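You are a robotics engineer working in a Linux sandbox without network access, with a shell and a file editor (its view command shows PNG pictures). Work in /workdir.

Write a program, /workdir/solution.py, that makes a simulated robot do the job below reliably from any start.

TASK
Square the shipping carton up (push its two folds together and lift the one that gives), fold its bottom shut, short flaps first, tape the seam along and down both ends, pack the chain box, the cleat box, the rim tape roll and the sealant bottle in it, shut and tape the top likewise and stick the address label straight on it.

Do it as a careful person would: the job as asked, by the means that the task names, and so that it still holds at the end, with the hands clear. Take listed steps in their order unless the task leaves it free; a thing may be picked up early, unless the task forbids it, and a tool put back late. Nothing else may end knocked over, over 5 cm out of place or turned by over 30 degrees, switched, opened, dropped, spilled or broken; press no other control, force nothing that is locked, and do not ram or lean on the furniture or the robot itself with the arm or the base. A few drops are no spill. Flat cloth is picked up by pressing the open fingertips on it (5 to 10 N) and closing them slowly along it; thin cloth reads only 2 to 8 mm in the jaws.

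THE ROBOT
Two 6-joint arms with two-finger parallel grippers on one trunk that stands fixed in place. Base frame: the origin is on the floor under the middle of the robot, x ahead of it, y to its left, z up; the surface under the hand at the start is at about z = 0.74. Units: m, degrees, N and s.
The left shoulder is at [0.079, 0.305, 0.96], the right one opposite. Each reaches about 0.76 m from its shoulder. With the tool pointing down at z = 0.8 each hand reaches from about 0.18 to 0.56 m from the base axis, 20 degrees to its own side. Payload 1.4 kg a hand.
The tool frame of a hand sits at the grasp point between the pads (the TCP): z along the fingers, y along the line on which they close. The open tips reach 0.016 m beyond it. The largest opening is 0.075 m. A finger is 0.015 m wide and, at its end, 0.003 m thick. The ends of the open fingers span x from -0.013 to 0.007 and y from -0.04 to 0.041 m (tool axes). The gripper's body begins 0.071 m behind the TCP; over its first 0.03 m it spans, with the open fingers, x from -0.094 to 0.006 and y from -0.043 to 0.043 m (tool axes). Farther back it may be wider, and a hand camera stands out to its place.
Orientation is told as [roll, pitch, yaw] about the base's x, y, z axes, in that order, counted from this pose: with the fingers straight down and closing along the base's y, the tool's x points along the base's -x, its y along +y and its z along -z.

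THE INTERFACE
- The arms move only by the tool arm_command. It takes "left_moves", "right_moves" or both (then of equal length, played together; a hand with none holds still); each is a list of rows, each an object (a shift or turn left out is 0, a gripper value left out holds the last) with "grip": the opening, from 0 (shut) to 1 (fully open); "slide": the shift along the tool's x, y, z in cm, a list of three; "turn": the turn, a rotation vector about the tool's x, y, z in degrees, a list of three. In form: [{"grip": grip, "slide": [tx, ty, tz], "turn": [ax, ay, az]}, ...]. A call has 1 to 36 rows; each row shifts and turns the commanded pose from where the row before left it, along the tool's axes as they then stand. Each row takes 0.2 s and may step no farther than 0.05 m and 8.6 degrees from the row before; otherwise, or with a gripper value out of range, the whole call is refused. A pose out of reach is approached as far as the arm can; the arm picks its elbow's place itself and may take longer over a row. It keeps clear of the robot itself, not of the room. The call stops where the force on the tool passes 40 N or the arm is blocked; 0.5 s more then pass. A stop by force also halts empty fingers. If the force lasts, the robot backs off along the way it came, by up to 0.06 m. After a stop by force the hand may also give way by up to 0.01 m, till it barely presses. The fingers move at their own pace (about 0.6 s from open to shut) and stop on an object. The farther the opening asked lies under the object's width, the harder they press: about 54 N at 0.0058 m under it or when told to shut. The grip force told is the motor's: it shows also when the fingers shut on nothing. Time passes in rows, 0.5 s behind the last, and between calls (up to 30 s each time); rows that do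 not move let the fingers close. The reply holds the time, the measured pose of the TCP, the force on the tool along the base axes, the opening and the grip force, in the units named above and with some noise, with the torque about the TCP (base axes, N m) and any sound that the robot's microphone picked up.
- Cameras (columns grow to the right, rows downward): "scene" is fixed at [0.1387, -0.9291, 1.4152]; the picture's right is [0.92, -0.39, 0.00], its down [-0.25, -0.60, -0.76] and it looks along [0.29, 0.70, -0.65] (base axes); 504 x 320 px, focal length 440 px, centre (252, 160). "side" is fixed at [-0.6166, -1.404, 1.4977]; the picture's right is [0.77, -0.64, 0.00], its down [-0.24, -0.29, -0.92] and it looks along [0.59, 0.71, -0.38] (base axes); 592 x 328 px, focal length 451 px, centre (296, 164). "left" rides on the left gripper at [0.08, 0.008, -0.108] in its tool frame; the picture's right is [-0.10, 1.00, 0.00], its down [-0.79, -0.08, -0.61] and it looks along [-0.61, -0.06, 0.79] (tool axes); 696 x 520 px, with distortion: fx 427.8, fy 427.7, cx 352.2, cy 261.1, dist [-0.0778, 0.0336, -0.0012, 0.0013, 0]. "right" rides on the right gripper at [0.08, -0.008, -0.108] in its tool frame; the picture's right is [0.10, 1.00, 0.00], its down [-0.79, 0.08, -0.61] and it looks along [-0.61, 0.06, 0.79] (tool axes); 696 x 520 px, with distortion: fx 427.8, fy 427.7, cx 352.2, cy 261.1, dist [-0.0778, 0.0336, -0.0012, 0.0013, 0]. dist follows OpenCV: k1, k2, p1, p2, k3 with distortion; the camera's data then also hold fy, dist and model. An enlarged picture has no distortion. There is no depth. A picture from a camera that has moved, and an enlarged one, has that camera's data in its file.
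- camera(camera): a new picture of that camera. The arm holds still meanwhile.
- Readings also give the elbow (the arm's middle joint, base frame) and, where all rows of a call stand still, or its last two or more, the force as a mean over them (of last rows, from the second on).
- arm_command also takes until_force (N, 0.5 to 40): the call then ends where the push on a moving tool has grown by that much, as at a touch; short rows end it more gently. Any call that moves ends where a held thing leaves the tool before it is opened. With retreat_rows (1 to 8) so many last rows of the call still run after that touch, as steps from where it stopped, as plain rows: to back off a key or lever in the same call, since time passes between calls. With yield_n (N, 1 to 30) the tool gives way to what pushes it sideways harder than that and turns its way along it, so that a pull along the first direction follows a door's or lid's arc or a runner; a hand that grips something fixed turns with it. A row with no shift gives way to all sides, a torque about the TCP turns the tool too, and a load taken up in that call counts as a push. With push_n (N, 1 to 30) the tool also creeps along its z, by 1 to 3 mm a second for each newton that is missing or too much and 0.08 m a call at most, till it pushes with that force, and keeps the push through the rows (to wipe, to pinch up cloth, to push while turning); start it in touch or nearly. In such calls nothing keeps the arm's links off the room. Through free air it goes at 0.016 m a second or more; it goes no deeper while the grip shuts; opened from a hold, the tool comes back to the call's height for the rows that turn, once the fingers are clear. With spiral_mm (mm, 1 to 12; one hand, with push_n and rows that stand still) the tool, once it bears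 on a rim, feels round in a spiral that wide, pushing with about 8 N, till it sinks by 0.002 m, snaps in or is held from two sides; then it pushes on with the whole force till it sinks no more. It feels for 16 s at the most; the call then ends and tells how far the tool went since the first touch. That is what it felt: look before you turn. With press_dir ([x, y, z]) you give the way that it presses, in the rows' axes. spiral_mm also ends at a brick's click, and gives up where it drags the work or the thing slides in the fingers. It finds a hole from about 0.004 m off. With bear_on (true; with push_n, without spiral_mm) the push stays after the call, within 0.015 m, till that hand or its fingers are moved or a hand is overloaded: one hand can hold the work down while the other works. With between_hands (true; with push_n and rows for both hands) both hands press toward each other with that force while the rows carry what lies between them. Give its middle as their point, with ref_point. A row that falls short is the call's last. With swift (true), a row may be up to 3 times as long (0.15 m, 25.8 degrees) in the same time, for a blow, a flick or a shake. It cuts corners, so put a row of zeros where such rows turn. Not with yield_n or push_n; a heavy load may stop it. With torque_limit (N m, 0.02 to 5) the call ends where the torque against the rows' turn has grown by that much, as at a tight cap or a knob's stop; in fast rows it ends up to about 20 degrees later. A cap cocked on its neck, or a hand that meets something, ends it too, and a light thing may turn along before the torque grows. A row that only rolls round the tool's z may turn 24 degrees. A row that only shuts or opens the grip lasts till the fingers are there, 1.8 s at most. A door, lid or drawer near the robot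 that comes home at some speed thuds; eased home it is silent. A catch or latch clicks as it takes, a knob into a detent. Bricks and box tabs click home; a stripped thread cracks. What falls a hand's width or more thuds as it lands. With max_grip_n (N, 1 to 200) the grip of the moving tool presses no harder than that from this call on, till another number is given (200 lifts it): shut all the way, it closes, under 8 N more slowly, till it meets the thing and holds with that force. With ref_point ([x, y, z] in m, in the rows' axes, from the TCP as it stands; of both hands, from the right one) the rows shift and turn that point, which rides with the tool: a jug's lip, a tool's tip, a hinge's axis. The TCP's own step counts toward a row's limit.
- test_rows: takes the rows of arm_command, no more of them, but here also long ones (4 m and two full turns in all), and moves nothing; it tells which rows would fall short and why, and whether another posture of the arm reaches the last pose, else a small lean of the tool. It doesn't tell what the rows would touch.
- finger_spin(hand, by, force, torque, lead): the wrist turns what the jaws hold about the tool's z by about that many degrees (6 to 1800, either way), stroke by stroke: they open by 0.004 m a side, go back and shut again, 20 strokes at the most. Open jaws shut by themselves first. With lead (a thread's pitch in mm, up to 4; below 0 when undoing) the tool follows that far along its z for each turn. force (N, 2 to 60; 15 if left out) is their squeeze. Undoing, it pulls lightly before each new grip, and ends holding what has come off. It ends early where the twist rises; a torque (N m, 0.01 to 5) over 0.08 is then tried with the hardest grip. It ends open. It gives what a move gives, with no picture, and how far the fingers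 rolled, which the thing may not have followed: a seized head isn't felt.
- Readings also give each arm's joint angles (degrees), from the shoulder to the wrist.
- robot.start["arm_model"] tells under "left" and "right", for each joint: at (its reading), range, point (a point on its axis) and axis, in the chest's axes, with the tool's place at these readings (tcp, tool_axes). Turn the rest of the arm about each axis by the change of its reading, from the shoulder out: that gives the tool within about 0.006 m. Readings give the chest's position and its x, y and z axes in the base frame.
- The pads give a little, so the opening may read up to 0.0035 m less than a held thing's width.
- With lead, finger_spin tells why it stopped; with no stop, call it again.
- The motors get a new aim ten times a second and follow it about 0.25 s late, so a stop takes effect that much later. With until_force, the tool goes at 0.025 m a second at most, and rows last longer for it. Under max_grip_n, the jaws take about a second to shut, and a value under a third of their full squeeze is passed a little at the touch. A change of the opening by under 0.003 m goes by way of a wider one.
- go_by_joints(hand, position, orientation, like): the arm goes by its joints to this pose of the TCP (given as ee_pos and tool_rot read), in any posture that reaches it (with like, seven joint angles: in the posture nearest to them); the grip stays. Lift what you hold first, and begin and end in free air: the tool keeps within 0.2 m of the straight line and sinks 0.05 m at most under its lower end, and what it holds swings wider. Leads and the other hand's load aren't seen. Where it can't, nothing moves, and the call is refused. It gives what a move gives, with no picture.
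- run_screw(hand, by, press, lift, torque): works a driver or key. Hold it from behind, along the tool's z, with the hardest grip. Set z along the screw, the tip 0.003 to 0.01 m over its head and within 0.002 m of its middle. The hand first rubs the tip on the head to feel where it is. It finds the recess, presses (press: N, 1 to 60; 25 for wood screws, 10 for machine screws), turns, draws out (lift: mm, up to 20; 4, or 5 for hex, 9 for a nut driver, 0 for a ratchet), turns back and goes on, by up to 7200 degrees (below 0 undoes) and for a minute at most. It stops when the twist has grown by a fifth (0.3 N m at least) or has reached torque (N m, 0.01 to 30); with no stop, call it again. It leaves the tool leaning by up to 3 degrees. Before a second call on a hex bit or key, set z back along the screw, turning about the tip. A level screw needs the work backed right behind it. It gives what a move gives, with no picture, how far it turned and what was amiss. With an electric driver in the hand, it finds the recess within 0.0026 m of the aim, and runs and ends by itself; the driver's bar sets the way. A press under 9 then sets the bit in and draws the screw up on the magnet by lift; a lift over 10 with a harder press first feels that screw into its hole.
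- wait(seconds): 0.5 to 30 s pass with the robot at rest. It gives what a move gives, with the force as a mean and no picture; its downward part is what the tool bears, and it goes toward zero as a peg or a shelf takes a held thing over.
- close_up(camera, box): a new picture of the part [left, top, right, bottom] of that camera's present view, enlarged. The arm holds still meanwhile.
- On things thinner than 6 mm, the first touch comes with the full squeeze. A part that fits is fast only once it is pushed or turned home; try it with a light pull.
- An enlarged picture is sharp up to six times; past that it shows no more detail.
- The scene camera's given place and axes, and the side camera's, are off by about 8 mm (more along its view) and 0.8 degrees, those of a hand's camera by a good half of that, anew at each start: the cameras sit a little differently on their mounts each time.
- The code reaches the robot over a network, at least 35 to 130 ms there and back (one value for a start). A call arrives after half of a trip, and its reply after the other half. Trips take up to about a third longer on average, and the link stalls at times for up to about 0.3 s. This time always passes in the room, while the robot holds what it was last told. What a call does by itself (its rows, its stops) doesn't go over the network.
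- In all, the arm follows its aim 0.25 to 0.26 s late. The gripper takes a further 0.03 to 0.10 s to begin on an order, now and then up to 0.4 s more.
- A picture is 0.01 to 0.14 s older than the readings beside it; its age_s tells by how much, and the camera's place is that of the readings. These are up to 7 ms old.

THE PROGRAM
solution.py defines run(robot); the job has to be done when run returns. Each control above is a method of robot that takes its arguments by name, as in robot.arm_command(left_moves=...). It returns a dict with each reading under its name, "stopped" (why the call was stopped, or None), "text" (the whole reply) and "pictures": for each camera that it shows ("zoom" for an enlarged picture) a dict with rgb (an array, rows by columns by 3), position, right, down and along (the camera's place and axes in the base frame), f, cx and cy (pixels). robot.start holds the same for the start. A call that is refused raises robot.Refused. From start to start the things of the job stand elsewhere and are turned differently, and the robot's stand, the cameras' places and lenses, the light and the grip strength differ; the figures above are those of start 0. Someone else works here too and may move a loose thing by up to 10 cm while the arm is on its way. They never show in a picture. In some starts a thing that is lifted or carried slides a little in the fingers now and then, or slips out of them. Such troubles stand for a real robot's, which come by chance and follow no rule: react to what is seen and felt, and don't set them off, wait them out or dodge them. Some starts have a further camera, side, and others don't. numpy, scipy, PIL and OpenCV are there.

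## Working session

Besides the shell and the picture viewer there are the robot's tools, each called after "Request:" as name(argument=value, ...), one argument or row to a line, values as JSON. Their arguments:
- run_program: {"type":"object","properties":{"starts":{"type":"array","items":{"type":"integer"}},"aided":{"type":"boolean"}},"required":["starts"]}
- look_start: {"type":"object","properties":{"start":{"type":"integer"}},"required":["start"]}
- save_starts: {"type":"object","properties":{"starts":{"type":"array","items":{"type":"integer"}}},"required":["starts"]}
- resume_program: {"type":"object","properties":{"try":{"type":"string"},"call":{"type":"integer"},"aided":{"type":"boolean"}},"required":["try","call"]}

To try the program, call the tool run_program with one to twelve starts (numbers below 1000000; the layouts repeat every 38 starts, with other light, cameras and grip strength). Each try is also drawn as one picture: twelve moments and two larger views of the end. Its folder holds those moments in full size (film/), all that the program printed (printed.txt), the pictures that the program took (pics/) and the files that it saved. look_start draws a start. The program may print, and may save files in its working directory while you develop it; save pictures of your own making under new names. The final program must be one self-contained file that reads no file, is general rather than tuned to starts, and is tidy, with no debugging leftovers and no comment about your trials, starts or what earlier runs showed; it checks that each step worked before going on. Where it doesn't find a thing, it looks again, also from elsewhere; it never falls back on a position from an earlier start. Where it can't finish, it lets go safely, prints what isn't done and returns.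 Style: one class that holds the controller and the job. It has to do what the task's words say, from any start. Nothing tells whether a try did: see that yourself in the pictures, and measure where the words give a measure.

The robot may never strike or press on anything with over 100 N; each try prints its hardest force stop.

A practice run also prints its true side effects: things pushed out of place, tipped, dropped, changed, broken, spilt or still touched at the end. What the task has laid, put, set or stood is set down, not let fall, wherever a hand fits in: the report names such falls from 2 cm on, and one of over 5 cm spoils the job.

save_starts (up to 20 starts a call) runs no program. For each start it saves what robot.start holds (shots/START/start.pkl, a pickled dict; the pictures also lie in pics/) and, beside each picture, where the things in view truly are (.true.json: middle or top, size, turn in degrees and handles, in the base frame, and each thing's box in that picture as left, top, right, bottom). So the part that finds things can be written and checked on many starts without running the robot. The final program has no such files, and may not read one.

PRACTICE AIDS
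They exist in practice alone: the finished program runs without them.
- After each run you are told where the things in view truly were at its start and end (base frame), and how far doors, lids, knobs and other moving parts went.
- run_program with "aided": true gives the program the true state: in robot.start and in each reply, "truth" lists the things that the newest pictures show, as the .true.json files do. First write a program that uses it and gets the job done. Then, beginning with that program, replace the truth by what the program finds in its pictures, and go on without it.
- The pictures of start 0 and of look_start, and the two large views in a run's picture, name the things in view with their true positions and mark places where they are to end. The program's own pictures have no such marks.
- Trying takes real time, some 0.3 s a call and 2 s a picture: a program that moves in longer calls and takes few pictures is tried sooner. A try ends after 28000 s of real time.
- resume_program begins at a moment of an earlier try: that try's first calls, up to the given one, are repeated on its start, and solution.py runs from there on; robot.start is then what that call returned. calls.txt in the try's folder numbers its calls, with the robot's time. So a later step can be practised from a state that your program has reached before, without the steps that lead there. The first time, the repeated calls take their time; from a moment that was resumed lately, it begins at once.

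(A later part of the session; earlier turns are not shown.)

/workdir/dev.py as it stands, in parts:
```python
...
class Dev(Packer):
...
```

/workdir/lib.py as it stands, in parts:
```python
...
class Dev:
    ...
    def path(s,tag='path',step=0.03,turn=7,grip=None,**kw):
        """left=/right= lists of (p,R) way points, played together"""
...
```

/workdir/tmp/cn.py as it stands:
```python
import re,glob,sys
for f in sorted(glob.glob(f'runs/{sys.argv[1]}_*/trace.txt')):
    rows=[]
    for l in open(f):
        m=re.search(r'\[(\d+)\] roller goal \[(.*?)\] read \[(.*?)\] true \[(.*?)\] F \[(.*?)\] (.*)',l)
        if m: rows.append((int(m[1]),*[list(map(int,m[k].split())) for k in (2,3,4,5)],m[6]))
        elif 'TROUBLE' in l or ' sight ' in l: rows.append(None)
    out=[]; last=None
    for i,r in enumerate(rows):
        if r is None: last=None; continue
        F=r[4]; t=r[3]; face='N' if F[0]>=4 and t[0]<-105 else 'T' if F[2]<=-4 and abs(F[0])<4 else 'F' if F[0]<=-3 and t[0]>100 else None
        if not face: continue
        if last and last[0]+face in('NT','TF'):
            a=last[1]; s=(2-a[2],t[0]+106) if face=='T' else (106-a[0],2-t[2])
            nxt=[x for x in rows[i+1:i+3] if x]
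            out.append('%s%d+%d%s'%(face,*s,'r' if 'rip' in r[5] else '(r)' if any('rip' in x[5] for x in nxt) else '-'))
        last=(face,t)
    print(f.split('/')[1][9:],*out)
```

```bash
cd /workdir; for s in 39 41 43 44 45 47 48 55; do echo $s $(grep -h '^== ' runs/074_start$s/log.txt | sed 's/== \([0-9]*\).*call \([0-9]*\),.*/\1:\2/' | tr '\n' ' '); done; sed -n '1,95p' job.py
```

```text
39 0:0 1:40 2:91 3:274 4:302 5:336 6:399
41 0:0 1:39 2:63 3:110 4:139 5:172 6:236 7:439 8:486 9:539 10:597
43 0:0 1:38 2:115 3:216 4:243 5:277 6:339
44 0:0 1:38 2:62 3:137 4:165 5:199 6:263
45 0:0 1:38 2:90 3:138 4:165 5:199 6:262 7:412 8:459 9:515 10:601 11:658 12:696 13:736 14:799 15:889
47 0:0 1:40 2:112 3:172 4:201 5:235 6:296 7:383 8:430 9:482 10:542 11:603 12:741 13:781 14:844 15:992
48 0:0 1:39 2:109 3:169 4:197 5:231 6:292 7:540 8:586 9:635 10:692 11:728 12:786 13:826 14:888 15:1041
55 0:0 1:37 2:117
"""Erects a shipping carton, tapes its bottom, packs it, tapes its top and labels it."""
import contextlib
import functools
import itertools
import math
from types import SimpleNamespace

import cv2
import numpy as np
from scipy.ndimage import gaussian_filter1d
from scipy.spatial.distance import cdist
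from scipy.spatial.transform import Rotation

X, Y, Z = np.eye(3)
HANDS = ('left', 'right')
SIDE = {'left': 1, 'right': -1}
NONE = np.zeros(3)

# Arm: link lengths, joint ranges, joint stiffness (N m per radian), how far the links bend, unread, for each degree that
# a motor gives, and how much each joint moves the hand.
UPPER, FORE, WRIST, PALM, ASIDE, CRANK = 0.264, 0.2521, 0.074, 0.1663, 0.044, 13.77
LOW = np.array([-148., -88, 2, -88, 2, -118])
HIGH = np.array([173., 118, 175, 88, 178, 118])
FLEX = np.array([0.14, 0.14, 0.14, 0.05, 0.07, 0.07])
STIFFNESS = np.array([80, 80, 80, 10, 10, 10]) / (1 + FLEX)
SWAY = np.array([1, 1, 0.8, 0.5, 0.4, 0.2])
TRAIL = 14.5
# Balls around the wrist's motor and the forearm: metres along the motor's axis, shares of the wrist and of the forearm, radius.
ARM_BALLS = np.array([[0.04, 0, 0, 0.035], [0.068, 0, 0, 0.035], *([0, 1, share / 5, 0.045] for share in range(6))])
# The plate that carries the arms, and the mast on it: centre, axes, half sizes.
TRUNK = [(np.array([0.04, 0, 0.8]), np.eye(3), np.array([0.125, 0.45, 0.065])), (np.array([-0.05, 0, 1.3]), np.eye(3), np.array([0.04, 0.04, 0.5]))]
DOWN = np.diag([-1., 1, -1])
SPAN, TIP, CORNER = 0.075, np.array([-0.003, 0, 0.016]), np.array([0.005, 0.003, 0.016])

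# Carton: half length and half width between the walls' middles, length of a short wall, wall height, flap length, thickness.
LONG, SHORT, GABLE, WALL, FLAP, BOARD = 0.105, 0.0765, 0.15, 0.106, 0.075, 0.003
TABLE, CELL, CARD_SPACING = 0.74, 0.005, 0.72
TABLE_TOP = np.array([0.6, 0, TABLE - 0.05]), np.eye(3), np.array([0.45, 1.5, 0.05])
SPOT, SEAM = np.array([0.41, -0.15, TABLE]), 135
HANDOVER = np.array([0.34, 0.05, TABLE])
FLAPS = (('left', False), ('right', False), ('left', True), ('right', True))

# Squaring: the height of the flat carton's upper layer, the jaws' opening for the risen fold, and the push by the walls' angle.
UPPER_LAYER, FORK = 0.0108, 0.016
PUSHES = {8: (17.5,), 16: (16.5,), 25: (15,), 36: (12,), 48: (9.5,), 64: (7,), 80: (5.5,), 95: (5,)}

# How the hands lean (see tool, told from the seam) while they fold the flaps, by the flaps' angle.
SHORT_LEANS = {'left': {0: (-40, 0, 0), 100: (-48, 0, 0), 150: (-24, -2, 0)},
               'right': {0: (12, 33, 136), 100: (22, 18, 136), 135: (26, 16, 148), 150: (20, 15, 152)}}
LONG_LEANS = {'left': {0: (-46, -26, -26), 90: (-42, -22, -26)}, 'right': {0: (5, 48, 130), 90: (5, 47, 145)}}
PIVOT_LEANS = {'left': [(-50, 0, -45)], 'right': [(24, 42, 0), (24, 42, -30), (14, 48, -15), (14, 48, -40), (4, 54, -30)]}

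# Standing up: share of the way and of the turn, lift, tilt of the carton, pitch of the hand.
STANDING_UP = ((0, 0, 0, 0, 30), (0.05, 0, 0, 15, 33), (0.25, 0.1, 0.01, 30, 42), (0.6, 0.5, 0.015, 42, 53),
               (1, 1, 0.012, 52, 63), (1, 1, 0, 62, 68), (1, 1, 0, 78, 74), (1, 1, 0, 90, 80))
# Laying down: the fingertips' place across the seam, their height, their squeeze and their distance from the walls.
LAYING_DOWN = ((-0.04, 0.118, 0), (-0.04, 0.118, 6), (-0.03, 0.17, 6), (-0.015, 0.2, 6), (0.015, 0.195, 6), (0.03, 0.116, 6),
               (0.03, 0.118, 0), (0.03, 0.13, 0, 0.03))

# Goods: half sizes and weight.
GOODS = {'chain box': (np.array([0.0525, 0.025, 0.014]), 2), 'cleat box': (np.array([0.035, 0.0225, 0.013]), 0.8),
         'rim tape roll': (np.array([0.028, 0.028, 0.0135]), 0.3), 'sealant bottle': (np.array([0.018, 0.018, 0.037]), 0.6)}
ROUND = ('rim tape roll', 'sealant bottle')
# How they go in: the fingertips' place along and across the seam and their height, the hand's turn and lean there, the style
# of the grasp (see hold) and the width in the jaws. The roll lies on the chain box, and the bottle is held by its cap.
PACKING = {'chain box': ((-0.043, 0.012, 0.035), (181, 21, -12), (21, 0, 0, 0), 0.05),
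           'cleat box': ((0.074, 0.018, 0.046), (-17, 25, 4), (-3, 0, 0.02, 0), 0.045),
           'rim tape roll': ((-0.006, 0.012, 0.066), (182, 2, -2), (2, 0, 0.002, 0), 0.056),
           'sealant bottle': ((-0.005, -0.05, 0.068), (100, 9, -4), (9, 0, 0.002, 0.024), 0.02)}
# Styles of taking them and of setting them down upright: when they are upright, tipped over lengthwise, or on their side.
STYLES = ([((lean, sideways), (lean, 0, 0, 0.001)) for lean in (0, -15, 15, -30) for sideways in (0, -15, 15, -30, 30)],
          [((-45, 0), (45, 0, 0, -0.005)), ((38, 0), (-52, 0, 0, 0.002))],
          [((lean, 0), (lean, sideways, 0, 0.03)) for lean in (0, -15, 15) for sideways in (-50, 50)])

# Tape gun, in its own axes (x from the handle to the roller, z up as it lies): where it is held, its roller and its bulk.
GUN_GRASP, ROLLER, ROLLER_RADIUS = np.array([-0.07, -0.017, 0]), np.array([0.1415, -0.051, 0]), 0.012
GUN_HOLD = Rotation.from_euler('xy', [180, -25], degrees=True).as_matrix()
# The handle's lead by the length of the tape's way from the seam's middle.
GUN_TILTS = {-0.04: (15,), 0: (22,), 0.035: (30,), 0.07: (43,), 0.095: (50,)}
GUN_STYLES = ((0, 25), (180, -35), (0, 10), (180, -45), (0, -10), (0, -30))
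GUN_BALLS = np.array([[-0.14, -0.017, 0, 0.02], [-0.11, -0.017, 0, 0.02], [-0.04, -0.017, 0, 0.02], [0.036, 0.009, 0, 0.058],
                      [0.1, -0.025, 0, 0.03], [0.1415, -0.051, -0.016, 0.015], [0.1415, -0.051, 0.016, 0.015]])

# Label: the fingertips' distance from its middle and their height, as they peel it off and as they lay it on.
PEELING = ((0.082, 0.005), (0.057, 0), (0.042, 0), (0.045, 0.01), (0.052, 0.04), (0.062, 0.09))
LAYING = ((0.011, 0.09), (0.011, 0.07), (0.024, 0.055), (0.034, 0.035), (0.039, 0.011))

# Colours: hue angle and its leeway, and half of the usual strength, in the plane of log(red / green) and log(blue / green).
COLOURS = {'brown': (-55, 20, 0.26), 'orange': (-60, 20, 0.5), 'yellow': (-79, 12, 0.7), 'red': (-3, 25, 0.55), 'blue': (140, 28, 0.4),
           'green': (-150, 30, 0.35)}
# How far a camera's model may be off: joints (degrees), mount (mm and degrees) and the arm's base (mm).
ARM_DOUBT = np.array([0.6, 0.5, 0.5, 2.7, 1.6, 3, 0.8, 0.4, 1.2, 0.3, 0.3, 0.3, 11, 4, 4])
FIXED_DOUBT = np.array([0, 0, 0, 0, 0, 0, 10, 10, 10, 0.7, 0.7, 0.7, 0, 0, 0])
```

```bash
cd /workdir; sed -n '1506,1877p' job.py
```

```text
        raise Trouble(f'the {name} does not get into the carton')

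    # ---- the tape gun ----

    def gun_grasp(self, pose, side=0, lean=25, twist=0, cant=0):
        """A grasp on the handle of the lying gun; as they close, the jaws turn the gun by twist and roll it by cant."""
        hold, opening = tool(side, lean, 0, 0), 0.05 if cant else SPAN
        axes = turn(Z, pose[3] + twist) @ turn(X, cant) @ hold
        at, way = np.r_[pose[:2], TABLE + 0.029] + turn(Z, pose[3]) @ GUN_GRASP + axes @ TIP, axes[:, 2] * 0.08
        worth = self.fit('right', [(at, axes), (at - way, axes), (at + Z * 0.06, axes)], hand_balls(opening),
                         [part[1:] for part in self.obstacles('tape gun')])
        return SimpleNamespace(hand='right', name='tape gun', worth=worth, pose=(at, axes), home=None, way=way, width=0.022, opening=opening,
                               play=0.04, squeeze=200, cargo=np.c_[(GUN_BALLS[:, :3] - GUN_GRASP) @ hold, GUN_BALLS[:, 3]],
                               load=(4.5, (X * 0.02 - GUN_GRASP) @ hold))

    def working_grasp(self, pose):
        return max((self.gun_grasp(pose, twist=twist) for twist in range(0, 25, 4)), key=lambda grasp: min(grasp.worth, 2))

    def gun_yard(self, yaw):
        """A pose of the gun that is well inside the table and well within reach."""
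        return np.array([max(self.front + 0.12, 0.39), -0.47, TABLE + 0.029, yaw, 0, 0])

    def pass_yard(self):
        """Carries the gun, level and low, to where it is swung up and down, for it can be picked up again from there."""
        point, axes = self.gun_grasp(self.gun_yard(60)).pose
        self.travel('right', point + Z * 0.07 + axes @ (self.point['right'] - TIP), axes)

    def fetch_gun(self):
        """Takes the gun in whatever way the hand can, and lays it at home or else better than it lay; tells whether that could be done."""
        lying, options = self.things['tape gun'], []
        places = [(0, self.gun_home), *((2 + abs(yaw - 40) / 30, self.gun_yard(yaw)) for yaw in range(-110, 221, 30))]
        for style in GUN_STYLES:
            worth, grasp = max(((min(grasp.worth, 3) - (abs(twist) + 2 * abs(cant)) / 40, grasp) for twist in (0, -25, 25)
                                for cant in (0, -15, 15, -30, 30) for grasp in [self.gun_grasp(lying, *style, twist, cant)]), key=lambda pair: pair[0])
            for cost, pose in places:
                there = self.gun_grasp(pose, *style, 12 * (not cost))
                if min(grasp.worth, there.worth) > -1:
                    options.append((worth + min(there.worth, 3) / 3 - cost, grasp, there))
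        if options:
            _, grasp, there = max(options, key=lambda option: option[0])
            grasp.home = there.pose
            self.take(grasp)
            self.put_back('right')
        return bool(options)

    def take_gun(self):
        self.work_with('right', TIP)
        for _ in range(4):
            grasp, home = self.working_grasp(self.look_for('tape gun')), self.working_grasp(self.gun_home)
            if grasp.worth > min(home.worth, 2) - 3:
                grasp.home = home.pose
                self.take(grasp)
                self.pass_yard()
                return self.work_with('right', (ROLLER - GUN_GRASP) @ GUN_HOLD)
            if not self.fetch_gun():
                break
        raise Trouble('the tape gun lies out of reach')

    def tidy_gun(self):
        """Sees to it that the gun lies where it was found; tells whether it does."""
        for _ in range(4):
            off = self.look_for('tape gun') - self.gun_home
            if np.linalg.norm(off[:2]) < 0.04 and abs(wrap(off[3])) < 25:
                return True
            if not self.fetch_gun():
                break
        return False

    def gun_at(self, along, up, tilt):
        """Pose of the roller over the seam, from the middle of the carton's top; the handle leads by tilt."""
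        top, seam = self.carton
        way = heading(seam)
        x, y = -Z * cos(tilt) - way * sin(tilt), Z * sin(tilt) - way * cos(tilt)
        return top + Z * up + way * along, np.column_stack([x, y, cross(x, y)]) @ GUN_HOLD

    def hold_down(self):
        """Presses both long flaps shut with the open fingers of the left hand, toward the far end of the seam."""
        top, seam = self.carton
        at, axes = top + Z * 0.008 + heading(seam) * 0.05, tool(seam, -40, 0, 0)
        self.travel('left', at + Z * 0.07, axes, grip=0.7)
        self.move({'left': [(at + Z * up, axes, -(Z + heading(seam) / 7) * force) for up, force in ((0.03, 0), (0.016, 5), (0.008, 9), (0, 14))]},
                  step=0.005)
        if self.pose('left')[0][2] > at[2] + 0.012:
            raise Trouble('the long flaps do not lie flat')
        self.things['carton'][11:] = 90

    def brace(self):
        """Holds the shut carton down with a fingertip of the left hand, beside the seam."""
        top, seam = self.carton
        at, axes = top + Z * 0.009 + heading(seam - 90) * 0.056, tool(seam, -37, -37, 0)
        self.travel('left', at + Z * 0.025, axes, grip=0)
        self.move({'left': [(at, axes), (at, axes, -Z * 14)]}, step=0.006)

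    def lift_off(self, hand):
        at, axes = self.pose(hand)
        self.move({hand: [(at, axes), (at + Z * 0.035, axes)]}, step=0.01)

    def sight_roller(self):
        """Shows the roller to the camera of the hand that holds the flaps, and gives how far it is read to be from where it is seen."""
        top, seam = self.carton
        self.travel('right', *self.gun_at(-LONG - ROLLER_RADIUS, 0.04, 15))
        self.settle('right')
        view, aside = self.picture('left'), heading(seam - 90)
        across, up = np.arange(-0.06, 0.06, 0.0005), np.arange(0.07, -0.03, -0.0005)
        spots = pixels(view, self.camera_place(view), top - heading(seam) * LONG + across[:, None] * aside + up[:, None, None] * Z)
        band = np.pad(np.ones((20, 100), np.float32), ((0, 10), (8, 8)))
        _, match, _, (left, row) = cv2.minMaxLoc(cv2.matchTemplate(sample(colour_map(view, 'orange'), spots), band, cv2.TM_CCOEFF))
        edge = 110 + gaussian_filter1d(sample(colour_map(view, 'brown'), spots)[110:175, 70:170].mean(1), 1.5, order=1).argmax()
        shade = np.log(sample(view.rgb, spots)[edge + 5:edge + 17].mean((0, 2)) + 5)
        slit = (gaussian_filter1d(shade, 8) - gaussian_filter1d(shade, 1.5))[80:160]
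        middle = across[80 + slit.argmax()] * (slit.max() > 0.1)
        seen = [across[left + 58] - middle, up[row + 20] - up[edge] + ROLLER_RADIUS]
        off = np.array([aside, Z]) @ (self.pose('right')[0] - top) - seen
        if match < 0.4 * band.var() * band.size or np.abs(off).max() > 0.025:
            raise Trouble('the tape gun does not sit in the hand as it should')
        return off @ [aside, Z]

    def lay_strip(self):
        """Tapes the seam from half way up the near end to half way down the far end, while the left hand holds the carton."""
        def lead(along, up, tilt, force=NONE, within=1.):
            """Leads the roller on, and learns from where it gets to where the carton's faces are and how the arm strays."""
            (at, axes), normal = self.gun_at(along, up, tilt), unit(force) if force.any() else NONE
            for _ in range(4):
                self.move({'right': [(at + face + stray, axes, force)], 'left': [(*hold[:2], hold[2] - way * 0.6 * max(force @ way, 0))]},
                          step=0.004)
                miss = self.pose('right')[0] - at - face
                sunk = miss @ normal
                miss -= normal * sunk
                if np.linalg.norm(miss) > 0.035:
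                    raise Trouble('the tape gun is caught')
                face[:] += normal * np.clip(sunk, -0.006, 0.006) * (np.linalg.norm(miss) < 0.015 and within == 1)
                stray[:] = np.clip(stray - normal * (stray @ normal) - 0.6 * miss, -0.015, 0.015)
                if np.linalg.norm(miss - aside * (miss @ aside)) < within:
                    break

        def roll(length, press=1., within=1., tilt=None):
            """Presses the roller on at this length of the tape's way from the seam's middle, or else holds it just clear of that spot."""
            side, down, tilt = np.sign(length), abs(length) - edge, tilt or blend(GUN_TILTS, length)[0]
            off = ROLLER_RADIUS + 0.005 * (not press)
            if down > 0:
                lead(side * (edge + off), BOARD / 2 - down, tilt, -way * side * 5 * press, within)
            else:
                lead(length, BOARD / 2 + off, tilt, -Z * 7 * press, within)

        def unrolls(*lengths):
            """Rolls through these lengths, and tells whether tape has been heard to come off the roll."""
            for length in lengths:
                roll(length)
            if 'snap' in self.heard:
                raise Trouble('the tape has torn')
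            return 'rip' in self.heard

        def hop(start, end):
            """Goes round a corner in the air, for a roller that pressed there would be thrown off."""
            roll(start, 0)
            lead(np.sign(start) * (edge + ROLLER_RADIUS + 0.007), BOARD / 2 + ROLLER_RADIUS + 0.006, blend(GUN_TILTS, start)[0])
            roll(end, 0, 0.004)
            self.heard = ''
            roll(end, 0.5, 0.004)

        def take_round(corner):
            """Rolls up to a corner, lands beyond it and rolls back toward it till the tape follows."""
            for skip in (0.004, 0.002, 0.0005):
                roll(corner - skip, 1, 0.003)
                hop(corner - skip, corner + 0.016)
                for beyond in (0.016, 0.01, skip + 0.001):
                    if unrolls(corner + beyond):
                        break
                self.heard = ''
                if unrolls(corner + 0.026, corner + 0.046):
                    return
                hop(corner + 0.046, corner - 0.025)
            raise Trouble('the tape does not follow round the corner')

        way, aside, edge = heading(self.carton[1]), heading(self.carton[1] - 90), LONG + BOARD / 2
        self.take_gun()
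        self.hold_down()
        hold, face, stray = self.goal['left'], self.sight_roller(), np.zeros(3)
        at, axes = self.gun_at(-edge - ROLLER_RADIUS - 0.025, -0.044, 15)
        self.travel('right', at + face, axes)
        self.heard = ''
        for _ in range(3):
            roll(-edge - 0.045, 0, 0.004)
            if unrolls(-edge - 0.045, -edge - 0.027, -edge - 0.009):
                break
            roll(-edge - 0.009, 0)
        else:
            raise Trouble('the tape does not stick')
        take_round(-edge)
        roll(-0.04)
        self.lift_off('left')
        self.brace()
        hold, self.heard = self.goal['left'], ''
        if not unrolls(0, 0.035, 0.07):
            raise Trouble('the tape does not follow the roller')
        take_round(edge)
        roll(edge + 0.053, 1, 0.005)
        for tilt in (35, 27, 20):
            if 'snap' not in self.heard:
                roll(edge + 0.053, tilt=tilt)
        self.strips += 1
        self.go('right', *self.gun_at(edge + 0.05, -0.04, 25), step=0.008)
        self.lift_off('left')
        self.rest('left')
        self.pass_yard()
        self.put_back('right')

    def taped(self):
        """Whether the tape, which is redder than the board beside it, shows along the shut seam and on both ends."""
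        if min(self.look_at_carton()[11:]) < 75 or self.things['carton'][5]:
            return False
        top, seam = self.carton
        strip = np.array([[along, 0, 0.002] for along in np.linspace(-0.085, 0.085, 12)]
                         + [[side * (LONG + 0.002), 0, -down] for side in (-1, 1) for down in (0.018, 0.03)])
        normals = np.array([Z] * 12 + [-X, -X, X, X]) @ turn(Z, seam).T
        points, redder, seen = top + strip @ turn(Z, seam).T, 0, 0
        views = self.overviews(solids('carton', self.things['carton'])[0])
        for hand, leg in (('right', slice(12, 14)), ('left', slice(14, 16))):
            self.rest(HANDS[hand == 'left'])
            views += self.peer(hand, np.vstack([points[:12:5], *[points[leg] - Z * 0.005] * 5]), views)
        for view in views:
            place = self.camera_place(view)
            spots = pixels(view, place, points[:, None] + np.outer((0, -0.052, 0.052), heading(seam - 90)))
            rays = place[0] - points
            facing = ((rays * normals).sum(1) > 0.2 * np.linalg.norm(rays, axis=1)) & (sample(view.free, spots) > 250).all(1)
            red = sample(cv2.blur(view.tint[0].astype(np.float32), (3, 3)), spots)
            redder, seen = redder + facing * (red[:, 0] - red[:, 1:].mean(1)), seen + facing
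        return not (redder < 0.02 * seen).any()

    def tape(self):
        """Lays strips till one covers the seam and both ends."""
        while not self.strips or not self.taped():
            if self.strips == 3:
                self.undone.append('tape a seam all the way')
                break
            self.ready(4)
            self.lay_strip()
        if not self.tidy_gun():
            self.undone.append('put the tape gun back in its place')
        self.strips = 0

    # ---- the label ----

    def stick_label(self):
        """Peels the label off by its loose end, lays it along the seam on one flap and presses it on."""
        def pinch(way, pitch, side, slant):
            return frame(way * cos(pitch) - Z * sin(pitch), cross(way, Z) * side) @ turn(Y, slant)

        def ways(slant, pitch, side):
            peel, lay = pinch(ahead, pitch, side, slant), pinch(-way, pitch, side, slant)
            return ([(fed[:3] - ahead * back + Z * up, peel) for back, up in PEELING],
                    [(place + way * along + Z * up, lay) for along, up in LAYING])

        self.ready(4)
        fed = self.look_for('address label', swing=60)
        top, seam = self.carton
        ahead, way = heading(fed[3] + 90), heading(seam)
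        place = top + Z * 0.0015 + heading(seam - 90) * 0.037
        body, boxes = self.body('left', 0.03), self.obstacles('address label', 'carton')
        peel, lay = max(itertools.starmap(ways, itertools.product((0, 12, -12, 24, -24), (35, 42, 28, 49), (1, -1))),
                        key=lambda poses: min(self.fit('left', sum(poses, []), body, boxes), 4))
        self.travel('left', *peel[0], grip=0.4)
        shifted = self.glance('address label', 'left')
        peel = [shifted(*pose) for pose in peel]
        self.go('left', *peel[1], step=0.008)
        self.settle('left')
        self.shift('left', peel[2][0] - peel[1][0], step=0.005)
        self.grip('left', 0)
        self.move({'left': peel[3:]}, step=0.005)
        self.cargo['left'] = np.array([[*(TIP + Z * 0.03), 0.045], [*(TIP + Z * 0.06), 0.045]])
        self.travel('left', *lay[0])
        self.cargo['left'] = np.zeros((0, 4))
        self.settle('left')
        self.move({'left': [(*pose, self.goal['left'][2]) for pose in lay[1:]]}, step=0.004)
        dabbing = tool(seam, 25, 18, 150)
        self.travel('right', place - way * 0.005 + Z * 0.03, dabbing, grip=0)
        self.move({'right': [(place - way * 0.005 + Z * 0.003, dabbing), (place - way * 0.005, dabbing, -Z * 5)]}, step=0.005)
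        self.grip('left', 0.12)
        self.shift('left', way * 0.025 + Z * 0.008, step=0.004)
        self.shift('left', way * 0.04 + Z * 0.04, step=0.01)
        self.rest('left')
        for along, across in block((0, 0.042, -0.042), (-0.022, 0.022), [0])[:, :2]:
            at = place + way * along + heading(seam - 90) * across
            self.move({'right': [(self.goal['right'][0] + Z * 0.015, dabbing), (at + Z * 0.015, dabbing), (at, dabbing),
                                 (at, dabbing, -Z * 6)]}, step=0.006)
            self.call('wait', seconds=0.5)
        self.go('right', at + Z * 0.04, step=0.01)

    def label_slant(self):
        """How far the label on the carton is turned from the seam, or None if none shows there."""
        top, seam = self.carton
        with contextlib.suppress(Trouble):
            stuck = self.look_for('loose label', [np.r_[top + Z * 0.0015 + heading(seam - 90) * 0.037, seam + 90, 0, 0]], 30)
            if np.linalg.norm(stuck[:2] - top[:2]) < 0.09:
                return abs(wrap(stuck[3] - seam - 90, 180))
        return None

    def label(self):
        slant = self.label_slant() if self.failures else None
        if slant is None:
            self.stick_label()
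            slant = self.label_slant()
        if slant is None:
            raise Trouble('the label is not on the carton')
        if slant > 8:
            self.undone.append('get the label straight')

    # ---- the job ----

    def back_off(self, hand):
        """Opens the jaws if they pinch something, and draws the hand back and up; out of the carton, straight up."""
        point, axes, _ = self.goal[hand]
        ways = [Z * 0.05]
        if hand not in self.held:
            self.unload(hand)
            ways.insert(0, -axes[:, 2] * 0.04)
            if self.reading[hand + '_grasp_force'] > 3 and self.opening(hand) > 0.001:
                self.grip(hand, self.opening(hand) / SPAN + 0.2)
        if 'carton' in self.things and (np.abs((point - self.carton[0]) @ turn(Z, self.carton[1]))[:2] < [LONG, SHORT]).all():
            ways = [Z * 0.03] * int((self.carton[0][2] + FLAP + 0.07 - point[2]) / 0.03)
        for by in ways:
            if self.margin(hand, [(self.goal[hand][0] + by, axes)]) > 2:
                with contextlib.suppress(Trouble):
                    self.shift(hand, by, step=0.015)

    def let_go(self):
        """Eases off, puts back what the hands hold and takes them away."""
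        with contextlib.suppress(Trouble):
            self.move({hand: [self.pose(hand)] for hand in HANDS}, step=0.01)
        for hand in HANDS:
            self.back_off(hand)
        for hand in sorted(HANDS, key=lambda hand: hand in self.held):
            if hand in self.held:
                self.put_back(hand)
            self.rest(hand)

    def steps(self):
        short, long = functools.partial(self.ready, 2), functools.partial(self.ready, 4)
        return [('look over the table', self.survey), ('make room', self.clear), ('square the carton up', self.square),
                ('stand it on its head', self.ready), ('fold the short bottom flaps', short), ('fold the long bottom flaps', long),
                ('tape the bottom', self.tape), ('turn the carton over', self.turn_over),
                *((f'pack the {name}', functools.partial(self.pack, name)) for name in GOODS),
                ('fold the short top flaps', short), ('fold the long top flaps', long), ('tape the top', self.tape),
                ('stick the label on', self.label)]

    def attempt(self, title, step):
        """Tries a step a few times, clearing up after each failure; tells whether it is done."""
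        for self.failures in range(6):
            try:
                if self.failures:
                    self.let_go()
                    self.find_lost()
                step()
                return True
            except Trouble as trouble:
                print(f'Trying to {title}: {trouble}')
        return False

    def run(self):
        steps = self.steps()
        while steps and self.attempt(*steps[0]):
            steps.pop(0)
        for _ in range(3):
            with contextlib.suppress(Trouble):
                self.let_go()
                break
        self.undone += [title for title, _ in steps]
        print('Not done: ' + ', '.join(self.undone) if self.undone else 'The carton is packed, taped and labelled.')


def run(robot):
    Packer(robot).run()
```

```bash
cd /workdir; cat >> dev.py <<'EOF'

def which(robot,*options):
    t=robot.start['t']
    return min(options,key=lambda o:abs(pickle.load(open(f'/workdir/runs/{o[0]}/state{o[1]}.pkl','rb'))['t']-t))
EOF
cat > solution.py <<'EOF'
import sys; sys.path.insert(0,'/workdir')
from dev import *
def run(robot):
    Dev(robot,resume=which(robot,('074_start44',6),('074_start43',6),('074_start39',6)),last=6,tries=2).run()
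EOF
sed -n '405,716p' job.py
```

```text
class Packer:
    """The controller of both arms and the steps of the job."""

    def __init__(self, robot):
        self.robot = robot
        self.reading = robot.start
        self.errors = {camera: np.zeros(15) for camera in (*HANDS, *robot.start['pictures'])}
        self.mount = dict.fromkeys(HANDS, NONE)
        self.point = {hand: TIP for hand in HANDS}
        self.load = {hand: (0, NONE) for hand in HANDS}
        self.cargo = {hand: np.zeros((0, 4)) for hand in HANDS}
        self.things, self.held, self.lenses = {}, {}, {}
        self.fixtures = [TABLE_TOP]
        self.front = self.bare = self.gun_home = self.former = self.seen_at = None
        self.adrift, self.lost, self.undone = set(), set(), []
        self.heard, self.failures, self.strips = '', 0, 0
        self.random = np.random.default_rng(0)
        self.sent = {hand: self.read_pose(hand) for hand in HANDS}
        self.goal = {hand: (*self.pose(hand), NONE) for hand in HANDS}

    # ---- arms ----

    def call(self, control, **arguments):
        try:
            reply = getattr(self.robot, control)(**arguments)
        except self.robot.Refused as refusal:
            raise Trouble(f'the robot refused a move: {refusal}') from refusal
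        self.heard += ''.join(line for line in reply.get('text', '').splitlines() if 'heard' in line)
        if 'left_ee_pos' in reply:
            self.reading = reply
        return reply

    def read_pose(self, hand):
        turned = Rotation.from_euler('xyz', self.reading[hand + '_tool_rot'], degrees=True)
        return np.array(self.reading[hand + '_ee_pos']), turned.as_matrix() @ DOWN

    def opening(self, hand):
        return self.reading[hand + '_grip_width']

    def joints(self, hand):
        q = inverse(hand, *self.read_pose(hand))[0]
        return q + self.errors[hand][:6] - FLEX * wrap(inverse(hand, *self.sent[hand])[0] - q)

    def place(self, hand, q):
        """Working point and tool axes at these joint angles."""
        _, _, tcp, axes = forward(hand, q)
        return tcp + self.errors[hand][12:] / 1000 + axes @ self.point[hand], axes

    def pose(self, hand):
        return self.place(hand, self.joints(hand))

    def solve(self, hand, point, axes):
        return inverse(hand, point - axes @ self.point[hand] - self.errors[hand][12:] / 1000, axes)

    def margin(self, hand, poses):
        return min(self.solve(hand, *pose[:2])[1] for pose in poses)

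    def work_with(self, hand, point):
        """Makes another point, given in tool axes, the one that poses refer to."""
        at, axes, force = self.goal[hand]
        self.goal[hand] = (at + axes @ (point - self.point[hand]), axes, force)
        self.point[hand] = point

    def levers(self, hand, q):
        """Joint torques per newton at the working point, and those that bear the load."""
        points, joint_axes, tcp, axes = forward(hand, q)
        weight, centre = self.load[hand]
        return (np.cross(joint_axes, tcp + axes @ self.point[hand] - points),
                np.cross(joint_axes, tcp + axes @ centre - points)[:, 2] * weight)

    def aim(self, hand, point, axes, force):
        """The pose to command so that the soft joints hold the hand here, pressing with force."""
        q, _ = self.solve(hand, point, axes)
        levers, bearing = self.levers(hand, q)
        q = q - self.errors[hand][:6] + np.clip(np.degrees((levers @ force + bearing) / STIFFNESS), -TRAIL, TRAIL)
        return forward(hand, np.clip(q, LOW + 1, HIGH - 1))[2:]

    def felt(self, hand):
        """The force with which the hand presses, from how far its joints trail the command."""
        q = self.joints(hand)
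        levers, bearing = self.levers(hand, q)
        trail = inverse(hand, *self.sent[hand])[0] + self.errors[hand][:6] - q
        trust = 1 / np.array([0.4, 0.6, 0.6, 0.12, 0.08, 0.05])
        return np.linalg.lstsq(levers * trust[:, None], (np.radians(trail) * STIFFNESS - bearing) * trust, rcond=None)[0]

    @staticmethod
    def between(starts, ends, step, swing):
        """Cuts the ways of the hands from one pose and force to the next into equally many pieces."""
        turns = {hand: turn_between(starts[hand][1], ends[hand][1]) for hand in ends}
        count = max(max(np.linalg.norm(ends[hand][0] - starts[hand][0]) / step, np.linalg.norm(turns[hand]) / swing,
                        np.linalg.norm(ends[hand][2] - starts[hand][2]) / 3) for hand in ends)
        count = max(int(np.ceil(count - 1e-6)), 1)
        return [{hand: (starts[hand][0] * (1 - a) + ends[hand][0] * a,
                        starts[hand][1] @ spin(turns[hand] * a),
                        starts[hand][2] * (1 - a) + ends[hand][2] * a) for hand in ends}
                for a in np.arange(1, count + 1) / count]

    def move(self, ways, step=0.03, swing=7, grip=None):
        """Plays lists of (point, axes, force) for one or both hands."""
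        rows = {hand: [] for hand in ways}
        for stage in zip(*ways.values()):
            ends = {hand: (np.asarray(s[0], float), s[1], np.asarray(s[2], float) if len(s) > 2 else NONE)
                    for hand, s in zip(ways, stage)}
            for piece in self.between(self.goal, ends, step, swing):
                self.goal.update(piece)
                aims = {hand: (*self.aim(hand, *piece[hand]), NONE) for hand in ways}
                for row in self.between({hand: (*self.sent[hand], NONE) for hand in ways}, aims, min(1.3 * step, 0.049), 8.5):
                    for hand, (tcp, axes, _) in row.items():
                        before, before_axes = self.sent[hand]
                        rows[hand].append({'slide': (before_axes.T @ (tcp - before) * 100).tolist(),
                                           'turn': turn_between(before_axes, axes).tolist()})
                        self.sent[hand] = tcp, axes
        for hand, opening in (grip or {}).items():
            rows[hand][0]['grip'] = opening
        for first in range(0, max(map(len, rows.values())), 36):
            self.act('arm_command', **{hand + '_moves': rows[hand][first:first + 36] for hand in ways})

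    def act(self, control, **arguments):
        """Runs a control that moves the arms, and makes sure that it got through."""
        reply = self.call(control, **arguments)
        why = reply['stopped'] or 'out of reach' * ('out of reach' in reply['text'])
        if why or any(self.opening(hand) < 0.005 for hand in self.held):
            self.recover(why)
            raise Trouble(f'the arms stopped: {why or "the jaws are empty"}')

    def recover(self, why):
        """After a stop, works out from the motors' effort where the hands are now commanded to be."""
        self.call('wait', seconds=1)
        self.adrift = set(HANDS)
        for hand in HANDS:
            q = inverse(hand, *self.read_pose(hand))[0]
            points, joint_axes, tcp, _ = forward(hand, q)
            effort = (np.cross(joint_axes, tcp - points) @ self.reading[hand + '_wrist_force']
                      + joint_axes @ self.reading[hand + '_ft_torque'])
            self.sent[hand] = forward(hand, q - np.degrees(effort / STIFFNESS) / (1 + FLEX))[2:]
            if f'({hand} hand): the held thing left' in why or hand in self.held and self.opening(hand) < 0.005:
                self.unload(hand)
            self.goal[hand] = (*self.pose(hand), self.felt(hand))

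    def go(self, hand, point, axes=None, force=NONE, **options):
        self.move({hand: [(point, self.goal[hand][1] if axes is None else axes, force)]}, **options)

    def shift(self, hand, by, **options):
        point, axes, force = self.goal[hand]
        self.go(hand, point + by, axes, force, **options)

    def lag(self, hand, way):
        """How far the hand lags behind its goal along this way, and the force that would make up for it."""
        lag = (self.goal[hand][0] - self.pose(hand)[0]) @ way
        return lag, lag / np.sum((self.levers(hand, self.joints(hand))[0] @ way) ** 2 / STIFFNESS)

    def settle(self, hand, within=0.002):
        """Makes up for sag and friction till the hand is where it is meant to be."""
        for _ in range(3):
            point, axes, force = self.goal[hand]
            miss = point - self.pose(hand)[0]
            if not within < np.linalg.norm(miss) < 0.03:
                break
            levers = self.levers(hand, self.joints(hand))[0]
            self.go(hand, point, axes, force + np.linalg.solve(levers.T @ (levers / STIFFNESS[:, None]) + np.eye(3) / 2500, miss))

    def grip(self, hand, opening, force=200):
        self.act('arm_command', **{hand + '_moves': [{'grip': min(opening, 1)}]}, max_grip_n=force)

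    def obstacles(self, *but):
        return stack(self.fixtures + TRUNK + [box for name, pose in self.things.items() if name not in but for box in bounds(name, pose)])

    def body(self, hand, opening=None):
        return np.vstack([hand_balls(self.opening(hand) if opening is None else opening), self.cargo[hand]])

    def balls(self, hand, q, body):
        return arm_balls(hand, q, body) + [*self.errors[hand][12:] / 1000, 0]

    def other_arm(self, hand):
        other = HANDS[hand == 'left']
        q = self.solve(other, *self.goal[other][:2])[0]
        return np.vstack([self.balls(other, q, self.body(other)), pillar(other, q)])

    def room(self, hand, q, body, boxes, other):
        """How far the arm keeps from the boxes, from the other arm and from itself."""
        balls = self.balls(hand, q, body)
        return min(box_gaps(balls, boxes).min(), ball_gap(balls, other), ball_gap(balls[:len(body) + 3], pillar(hand, q)))

    def fit(self, hand, poses, body, boxes):
        """How well the hand fits at these poses, its very tips on the table if need be: millimetres of room or degrees of reach."""
        solved = [self.solve(hand, *pose[:2]) for pose in poses]
        margin = min(margin for _, margin in solved) - 4
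        if margin < 0:
            return margin - 50
        lift = np.outer(np.r_[body[:, 3] < 0.003, np.zeros(len(ARM_BALLS))], [0, 0, 0.01, 0])
        return min(margin, *(box_gaps(self.balls(hand, q, body) + lift, boxes).min() * 1000 for q, _ in solved))

    def route(self, hand, end):
        """Joint angles along a way from the hand's goal to the joint angles end that keeps clear of everything."""
        def room(q):
            return self.room(hand, q, body, boxes, other), forward(hand, q)[2]

        def clear(way, wanted):
            for q in way[self.random.permutation(len(way))]:
                gap, at = room(q)
                if gap < min(wanted, *(g - 0.002 + 0.25 * np.linalg.norm(at - p) for g, p in ends)):
                    return False
            return True

        def through(knots):
            return np.vstack([np.linspace(a, b, 2 + int(np.abs((b - a) * SWAY).max() / 1.5))[1:] for a, b in zip(knots, knots[1:])])

        body, boxes, other = self.body(hand), self.obstacles(), self.other_arm(hand)
        start = self.solve(hand, *self.goal[hand][:2])[0]
        ends = [room(start), room(end)]
        for wanted in (0.03, 0.015, 0.005):
            best, shortest = None, np.inf
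            for attempt in range(1500):
                stops = [[], [0.5], [0.1, 0.9], [0.05, 0.5, 0.95]][attempt and 1 + attempt % 3]
                spread = min(0.03 * attempt + 2, 25) / SWAY
                knots = [start, *(np.clip(start + (end - start) * a + self.random.normal(0, spread * min(a, 1 - a) ** 0.5),
                                          LOW + [8, 8, 30, 8, 12, 8], HIGH - [8, 8, 8, 8, 12, 8]) for a in stops), end]
                length = np.linalg.norm(np.diff(knots, axis=0) * SWAY, axis=1).sum()
                if length < shortest and clear(through(knots), wanted):
                    best, shortest, found = through(knots), length, attempt
                if best is not None and (found == 0 or attempt > found + 150):
                    break
            if best is not None:
                return best
        raise Trouble(f'the {hand} arm finds no clear way')

    def travel(self, hand, point, axes, grip=None):
        """Goes through free air to this pose; the jaws close before the way, or open after it."""
        end, margin = self.solve(hand, np.asarray(point, float), axes)
        if margin < -3:
            raise Trouble(f'the {hand} arm cannot reach far enough')
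        wider = 0 if grip is None else grip * SPAN - self.opening(hand)
        if wider < -0.002:
            self.grip(hand, grip)
        self.move({hand: [self.place(hand, q) for q in self.route(hand, end)[::-2][::-1]]}, step=0.045, swing=8)
        if hand in self.adrift or np.linalg.norm(self.pose(hand)[0] - point) > 0.02:
            tcp, axes = self.sent[hand]
            self.act('go_by_joints', hand=hand, position=tcp.tolist(),
                     orientation=Rotation.from_matrix(axes @ DOWN).as_euler('xyz', degrees=True).tolist())
            self.adrift.discard(hand)
        if wider > 0.002:
            self.grip(hand, grip)

    def rest(self, hand):
        """Takes the hand off to its side, out of the other's way and out of the cameras' sight."""
        self.work_with(hand, TIP)
        point = np.array([0.05, 0.58 * SIDE[hand], 0.98])
        if hand in self.adrift or np.linalg.norm(self.goal[hand][0] - point) > 0.01:
            self.travel(hand, point, tool(90 * SIDE[hand], 0, 0, 180))

    def take(self, grasp):
        """Takes a thing with this grasp, or a little higher if the jaws meet a wider part, and lifts it."""
        hand = grasp.hand
        self.rest(HANDS[hand == 'left'])
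        self.work_with(hand, TIP)
        self.travel(hand, grasp.pose[0] - grasp.way, grasp.pose[1], grip=grasp.opening / SPAN)
        point, axes = grasp.pose = self.glance(grasp.name, hand)(*grasp.pose)
        if self.margin(hand, [(point + Z * 0.06, axes)]) < -3:
            raise Trouble(f'the {grasp.name} lies too far off for this grasp')
        self.go(hand, point - grasp.way * 0.42, axes, step=0.012)
        self.settle(hand)
        self.shift(hand, grasp.way * 0.42, step=0.008)
        self.grip(hand, 0, grasp.squeeze)
        for _ in range(2):
            if self.opening(hand) > grasp.width + 0.004:
                self.grip(hand, grasp.opening / SPAN)
                self.shift(hand, Z * 0.004)
                self.grip(hand, 0, grasp.squeeze)
        if abs(self.opening(hand) - grasp.width + 0.001) > 0.008:
            raise Trouble(f'the {grasp.name} is not in the jaws as it should be')
        grasp.lying, self.held[hand] = self.things.pop(grasp.name), grasp
        self.load[hand], self.cargo[hand] = grasp.load, grasp.cargo
        self.go(hand, point + Z * 0.07, step=0.015)

    def put(self, hand, point, axes, over=0.06, leeway=0.035):
        """Sets down what the hand holds, coming in from over this pose, and draws back."""
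        def above(up):
            """The pose this far above, leaning outwards by what the wrist cannot bend."""
            q = self.solve(hand, point + Z * up, axes)[0]
            return point + Z * up, turn(forward(hand, q)[1][3], -0.6 * max(q[3] - HIGH[3] + 7, 0)) @ axes

        grasp = self.held[hand]
        self.work_with(hand, TIP)
        self.travel(hand, *above(over))
        self.settle(hand)
        for up in np.linspace(over, 0.015, int(over / 0.04) + 1)[1:]:
            self.go(hand, *above(up), self.goal[hand][2], step=0.012)
            if np.linalg.norm(self.pose(hand)[0] - self.goal[hand][0]) > leeway:
                raise Trouble(f'something is in the way of the {grasp.name}')
        self.settle(hand)
        self.shift(hand, -Z * 0.015, step=0.006)
        self.unload(hand)
        self.move({hand: [self.goal[hand]]}, step=0.01, grip={hand: (self.opening(hand) + grasp.play) / SPAN})
        self.move({hand: [above(over * 0.6), above(over)] if grasp.name in GOODS else [(point - axes[:, 2] * 0.08, axes)]}, step=0.012)

    def put_back(self, hand):
        grasp = self.held[hand]
        self.put(hand, *(grasp.home or grasp.pose))

    def unload(self, hand):
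        """Notes that the hand holds nothing any more, and that what it held is somewhere below."""
        if hand in self.held:
            grasp, (point, axes) = self.held.pop(hand), self.pose(hand)
            middle = point + axes @ (grasp.load[1] - self.point[hand])
            turned = azimuth(axes[:, 1]) - azimuth(grasp.pose[1][:, 1])
            self.things[grasp.name] = np.r_[middle[:2], grasp.lying[2], grasp.lying[3] + turned, grasp.lying[4:]]
            self.lost.add(grasp.name)
        self.load[hand], self.cargo[hand] = (0, NONE), np.zeros((0, 4))

    # ---- seeing ----
```

Request:
resume_program(
  try="074_start44",
  call=263,
  aided=true,
)

```text
start 44: the program ran to its end; ended at 829 s after 100 calls; force stops 0; side effects: none; picture: runs/075_start44/film.png
truly, at the start (base frame, m): shipping carton middle [0.441, -0.191, 0.742], turned -87.0 degrees; chain box middle [0.404, 0.207, 0.754], turned -177.0 degrees; shipping carton inside top [0.394, -0.193, 0.818], turned -87.0 degrees; cleat box middle [0.367, 0.125, 0.753], turned 5.0 degrees; rim tape roll middle [0.354, 0.022, 0.753], turned -43.0 degrees; sealant bottle middle [0.282, 0.171, 0.777], turned 57.0 degrees; address label middle [0.558, 0.165, 0.815], turned -118.0 degrees; shipping carton left bottom flap middle [0.352, -0.165, 0.748], turned to 0.0 degrees (shut 90.0, open 0.0); shipping carton front bottom flap middle [0.35, -0.195, 0.742], turned to 0.0 degrees (shut 90.0, open 0.0); shipping carton left wall middle [0.439, -0.16, 0.748], turned to 2.0 degrees (shut 90.0, open 0.0); pad pin middle [0.415, 0.348, 0.766], turned 14.0 degrees; shipping carton left top flap middle [0.527, -0.156, 0.748], turned to 0.0 degrees (shut 90.0, open 0.0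); transport wedge middle [0.485, 0.344, 0.779], turned -90.0 degrees; shipping carton back bottom flap middle [0.357, -0.345, 0.751], turned to 0.0 degrees (shut 90.0, open 0.0); pin board middle [0.45, 0.345, 0.754], turned -90.0 degrees; label feeder middle [0.58, 0.153, 0.777], turned -118.0 degrees
truly, at the end (base frame, m): shipping carton middle [0.353, -0.224, 0.869], turned -42.0 degrees; chain box middle [0.404, 0.207, 0.754], turned -177.0 degrees; shipping carton inside top [0.404, -0.166, 0.916], turned -42.0 degrees; cleat box middle [0.367, 0.125, 0.753], turned 5.0 degrees; rim tape roll middle [0.287, 0.256, 0.753], turned 17.0 degrees; sealant bottle middle [0.282, 0.171, 0.777], turned 57.0 degrees; address label middle [0.558, 0.165, 0.815], turned -118.0 degrees
truly, parts that move: shipping carton left bottom flap turns from 90 (shut) to 0 (open) degrees: 0 at the start, 0 to 154.4 on the way, 93.3 at the end; shipping carton front bottom flap turns from 90 (shut) to 0 (open) degrees: 0 at the start, -3.2 to 90.4 on the way, 90.3 at the end; shipping carton left wall turns from 90 (shut) to 0 (open) degrees: 2 at the start, 2 to 135 on the way, 87.6 at the end; shipping carton left top flap turns from 90 (shut) to 0 (open) degrees: 0 at the start, 0 to 0 on the way, 0 at the end; shipping carton back bottom flap turns from 90 (shut) to 0 (open) degrees: 0 at the start, -21.2 to 90.4 on the way, 90.4 at the end; shipping carton front top flap turns from 90 (shut) to 0 (open) degrees: 0 at the start, -0.1 to 2.1 on the way, 1 at the end; shipping carton back wall turns from 90 (shut) to 0 (open) degrees: 178 at the start, 45 to 178 on the way, 92.4 at the end; shipping carton right bottom flap turns from 90 (shut) to 0 (open) degrees: -0 at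 the start, -0 to 154.1 on the way, 93.1 at the end
```

```bash
cd /workdir; cut -c1-200 runs/075_start44/log.txt; python3 tmp/cn.py 075; grep roller runs/075_start44/trace.txt | cut -c1-120 | head -70
```

```text
resumed 581.6 582.0
== 6 tape the bottom [call 263, t 582, real 0, cpu 1]
   [269] found carton 4v 0.89/654 u0.3 [395 -161 741] 136 [2 -1 92 92 55 55] err [3 -1 0] -0.0
   [275] found tape gun 3v 0.71/208 u0.4 [451 -572 769] 10  err [1 0 0] 0.3
   take right tape gun [389, -601, 753] open 75 worth 4.1
   [278] glance tape gun 1v 1.00/100 u0.8 [453 -570 769] 10  err [3 2 0] 0.3
   [291] sight match 0.87 seen [2, 43] off [-2, -2] edge -8 slit 0.25 at -2
   put right tape gun [389, -600, 753]
   [345] found carton 4v 0.91/509 u0.3 [398 -164 741] 138 [1 -2 92 92 91 84] err [3 1 0] 0.0
   tape [25 25 25 25 24 23 22 20 17 17 15 16  0  0 26 26] [2 2 2 2 2 2 2 2 2 3 3 3 0 0 2 2]
   [360] found tape gun 3v 0.60/166 u0.5 [452 -569 769] 14  err [4 2 0] 1.0
        bB=90 fB=90 lB=93 rB=93 fT=1 rW=88 ([353, -224, 869], -42.0, 90)
== end call 360
The carton is packed, taped and labelled.
finished t 829 real 239 cpu 8 mem 126
44 T7+14r F4+15r
   [289] sight_roller:1606 |r [478 -240 961] e[-1 2 0] a0 F[0 0 0] w22
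   [290] sight_roller:1607 |r [480 -242 961] e[0 0 0] a0 F[0 0 0] w22
   [291] roller goal [-117 0 40] read [-117 0 40] true [-112 -6 43] F [0 0 0] 
   [292] roller goal [-144 -2 -46] read [-141 -3 -45] true [-138 -7 -42] F [0 1 -1] 
   [293] roller goal [-124 -2 -46] read [-125 -1 -44] true [-124 -6 -41] F [0 0 0] 
   [294] roller goal [-118 -2 -47] read [-121 -2 -44] true [-117 -7 -43] F [5 1 -2] 
   [295] roller goal [-121 -2 -30] read [-121 -5 -33] true [-120 -11 -31] F [5 1 0]  rip
   [296] roller goal [-121 0 -9] read [-122 -5 -12] true [-118 -12 -10] F [5 1 0]  rip
   [297] roller goal [-122 2 -3] read [-121 -4 -7] true [-117 -11 -5] F [5 1 0] 
   [298] roller goal [-127 4 -1] read [-124 5 1] true [-121 -1 4] F [0 0 -1] 
   [299] roller goal [-130 0 18] read [-126 1 19] true [-120 -5 22] F [0 1 -1] 
   [300] roller goal [-97 -2 15] read [-94 -1 15] true [-92 -7 18] F [0 0 0] 
   [301] roller goal [-96 -2 11] read [-96 -3 13] true [-92 -9 15] F [0 1 -5]  rip
   [302] roller goal [-95 -1 11] read [-96 0 15] true [-92 -7 14] F [0 1 -8] 
   [303] roller goal [-83 -2 15] read [-92 -3 14] true [-89 -9 15] F [1 0 -6] 
   [304] roller goal [-58 -1 14] read [-69 -4 15] true [-66 -10 15] F [1 0 -7]  rip
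   [305] roller goal [-34 0 15] read [-45 -2 15] true [-43 -9 14] F [1 0 -7]  rip
   [310] roller goal [7 1 15] read [0 -2 15] true [2 -8 14] F [0 1 -8]  rip rip
   [311] roller goal [40 1 15] read [34 -4 14] true [35 -9 14] F [0 0 -7]  rip rip
   [312] roller goal [74 2 14] read [69 -3 13] true [72 -7 13] F [0 1 -7]  rip rip
   [313] roller goal [105 3 13] read [98 0 13] true [102 -3 14] F [1 -1 -6]  rip rip
   [314] roller goal [106 2 18] read [107 3 16] true [111 2 18] F [0 0 0] 
   [315] roller goal [125 -1 21] read [124 0 19] true [128 -2 21] F [1 -1 1] 
   [316] roller goal [122 -1 -13] read [125 0 -11] true [130 -1 -10] F [-1 2 -1] 
   [317] roller goal [119 -3 -15] read [122 -3 -16] true [127 -4 -14] F [-2 3 -1] 
   [318] roller goal [113 -2 -15] read [118 0 -16] true [123 0 -13] F [-4 2 -1]  rip
   [319] roller goal [115 -3 -14] read [119 -2 -17] true [125 -2 -13] F [-6 1 0] 
   [320] roller goal [119 -3 -23] read [120 -3 -21] true [122 -2 -16] F [-6 2 -1] 
   [321] roller goal [120 -2 -45] read [120 -3 -41] true [123 -3 -36] F [-7 3 -2]  rip
   [322] roller goal [120 -1 -54] read [120 0 -50] true [123 1 -45] F [-6 1 -1]  rip
   [323] roller goal [120 -2 -55] read [115 0 -50] true [120 -1 -49] F [-5 0 -2]  snap
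   [324] roller goal [156 0 -40] read [159 2 -40] true [168 0 -42] F [0 0 -1] 
```

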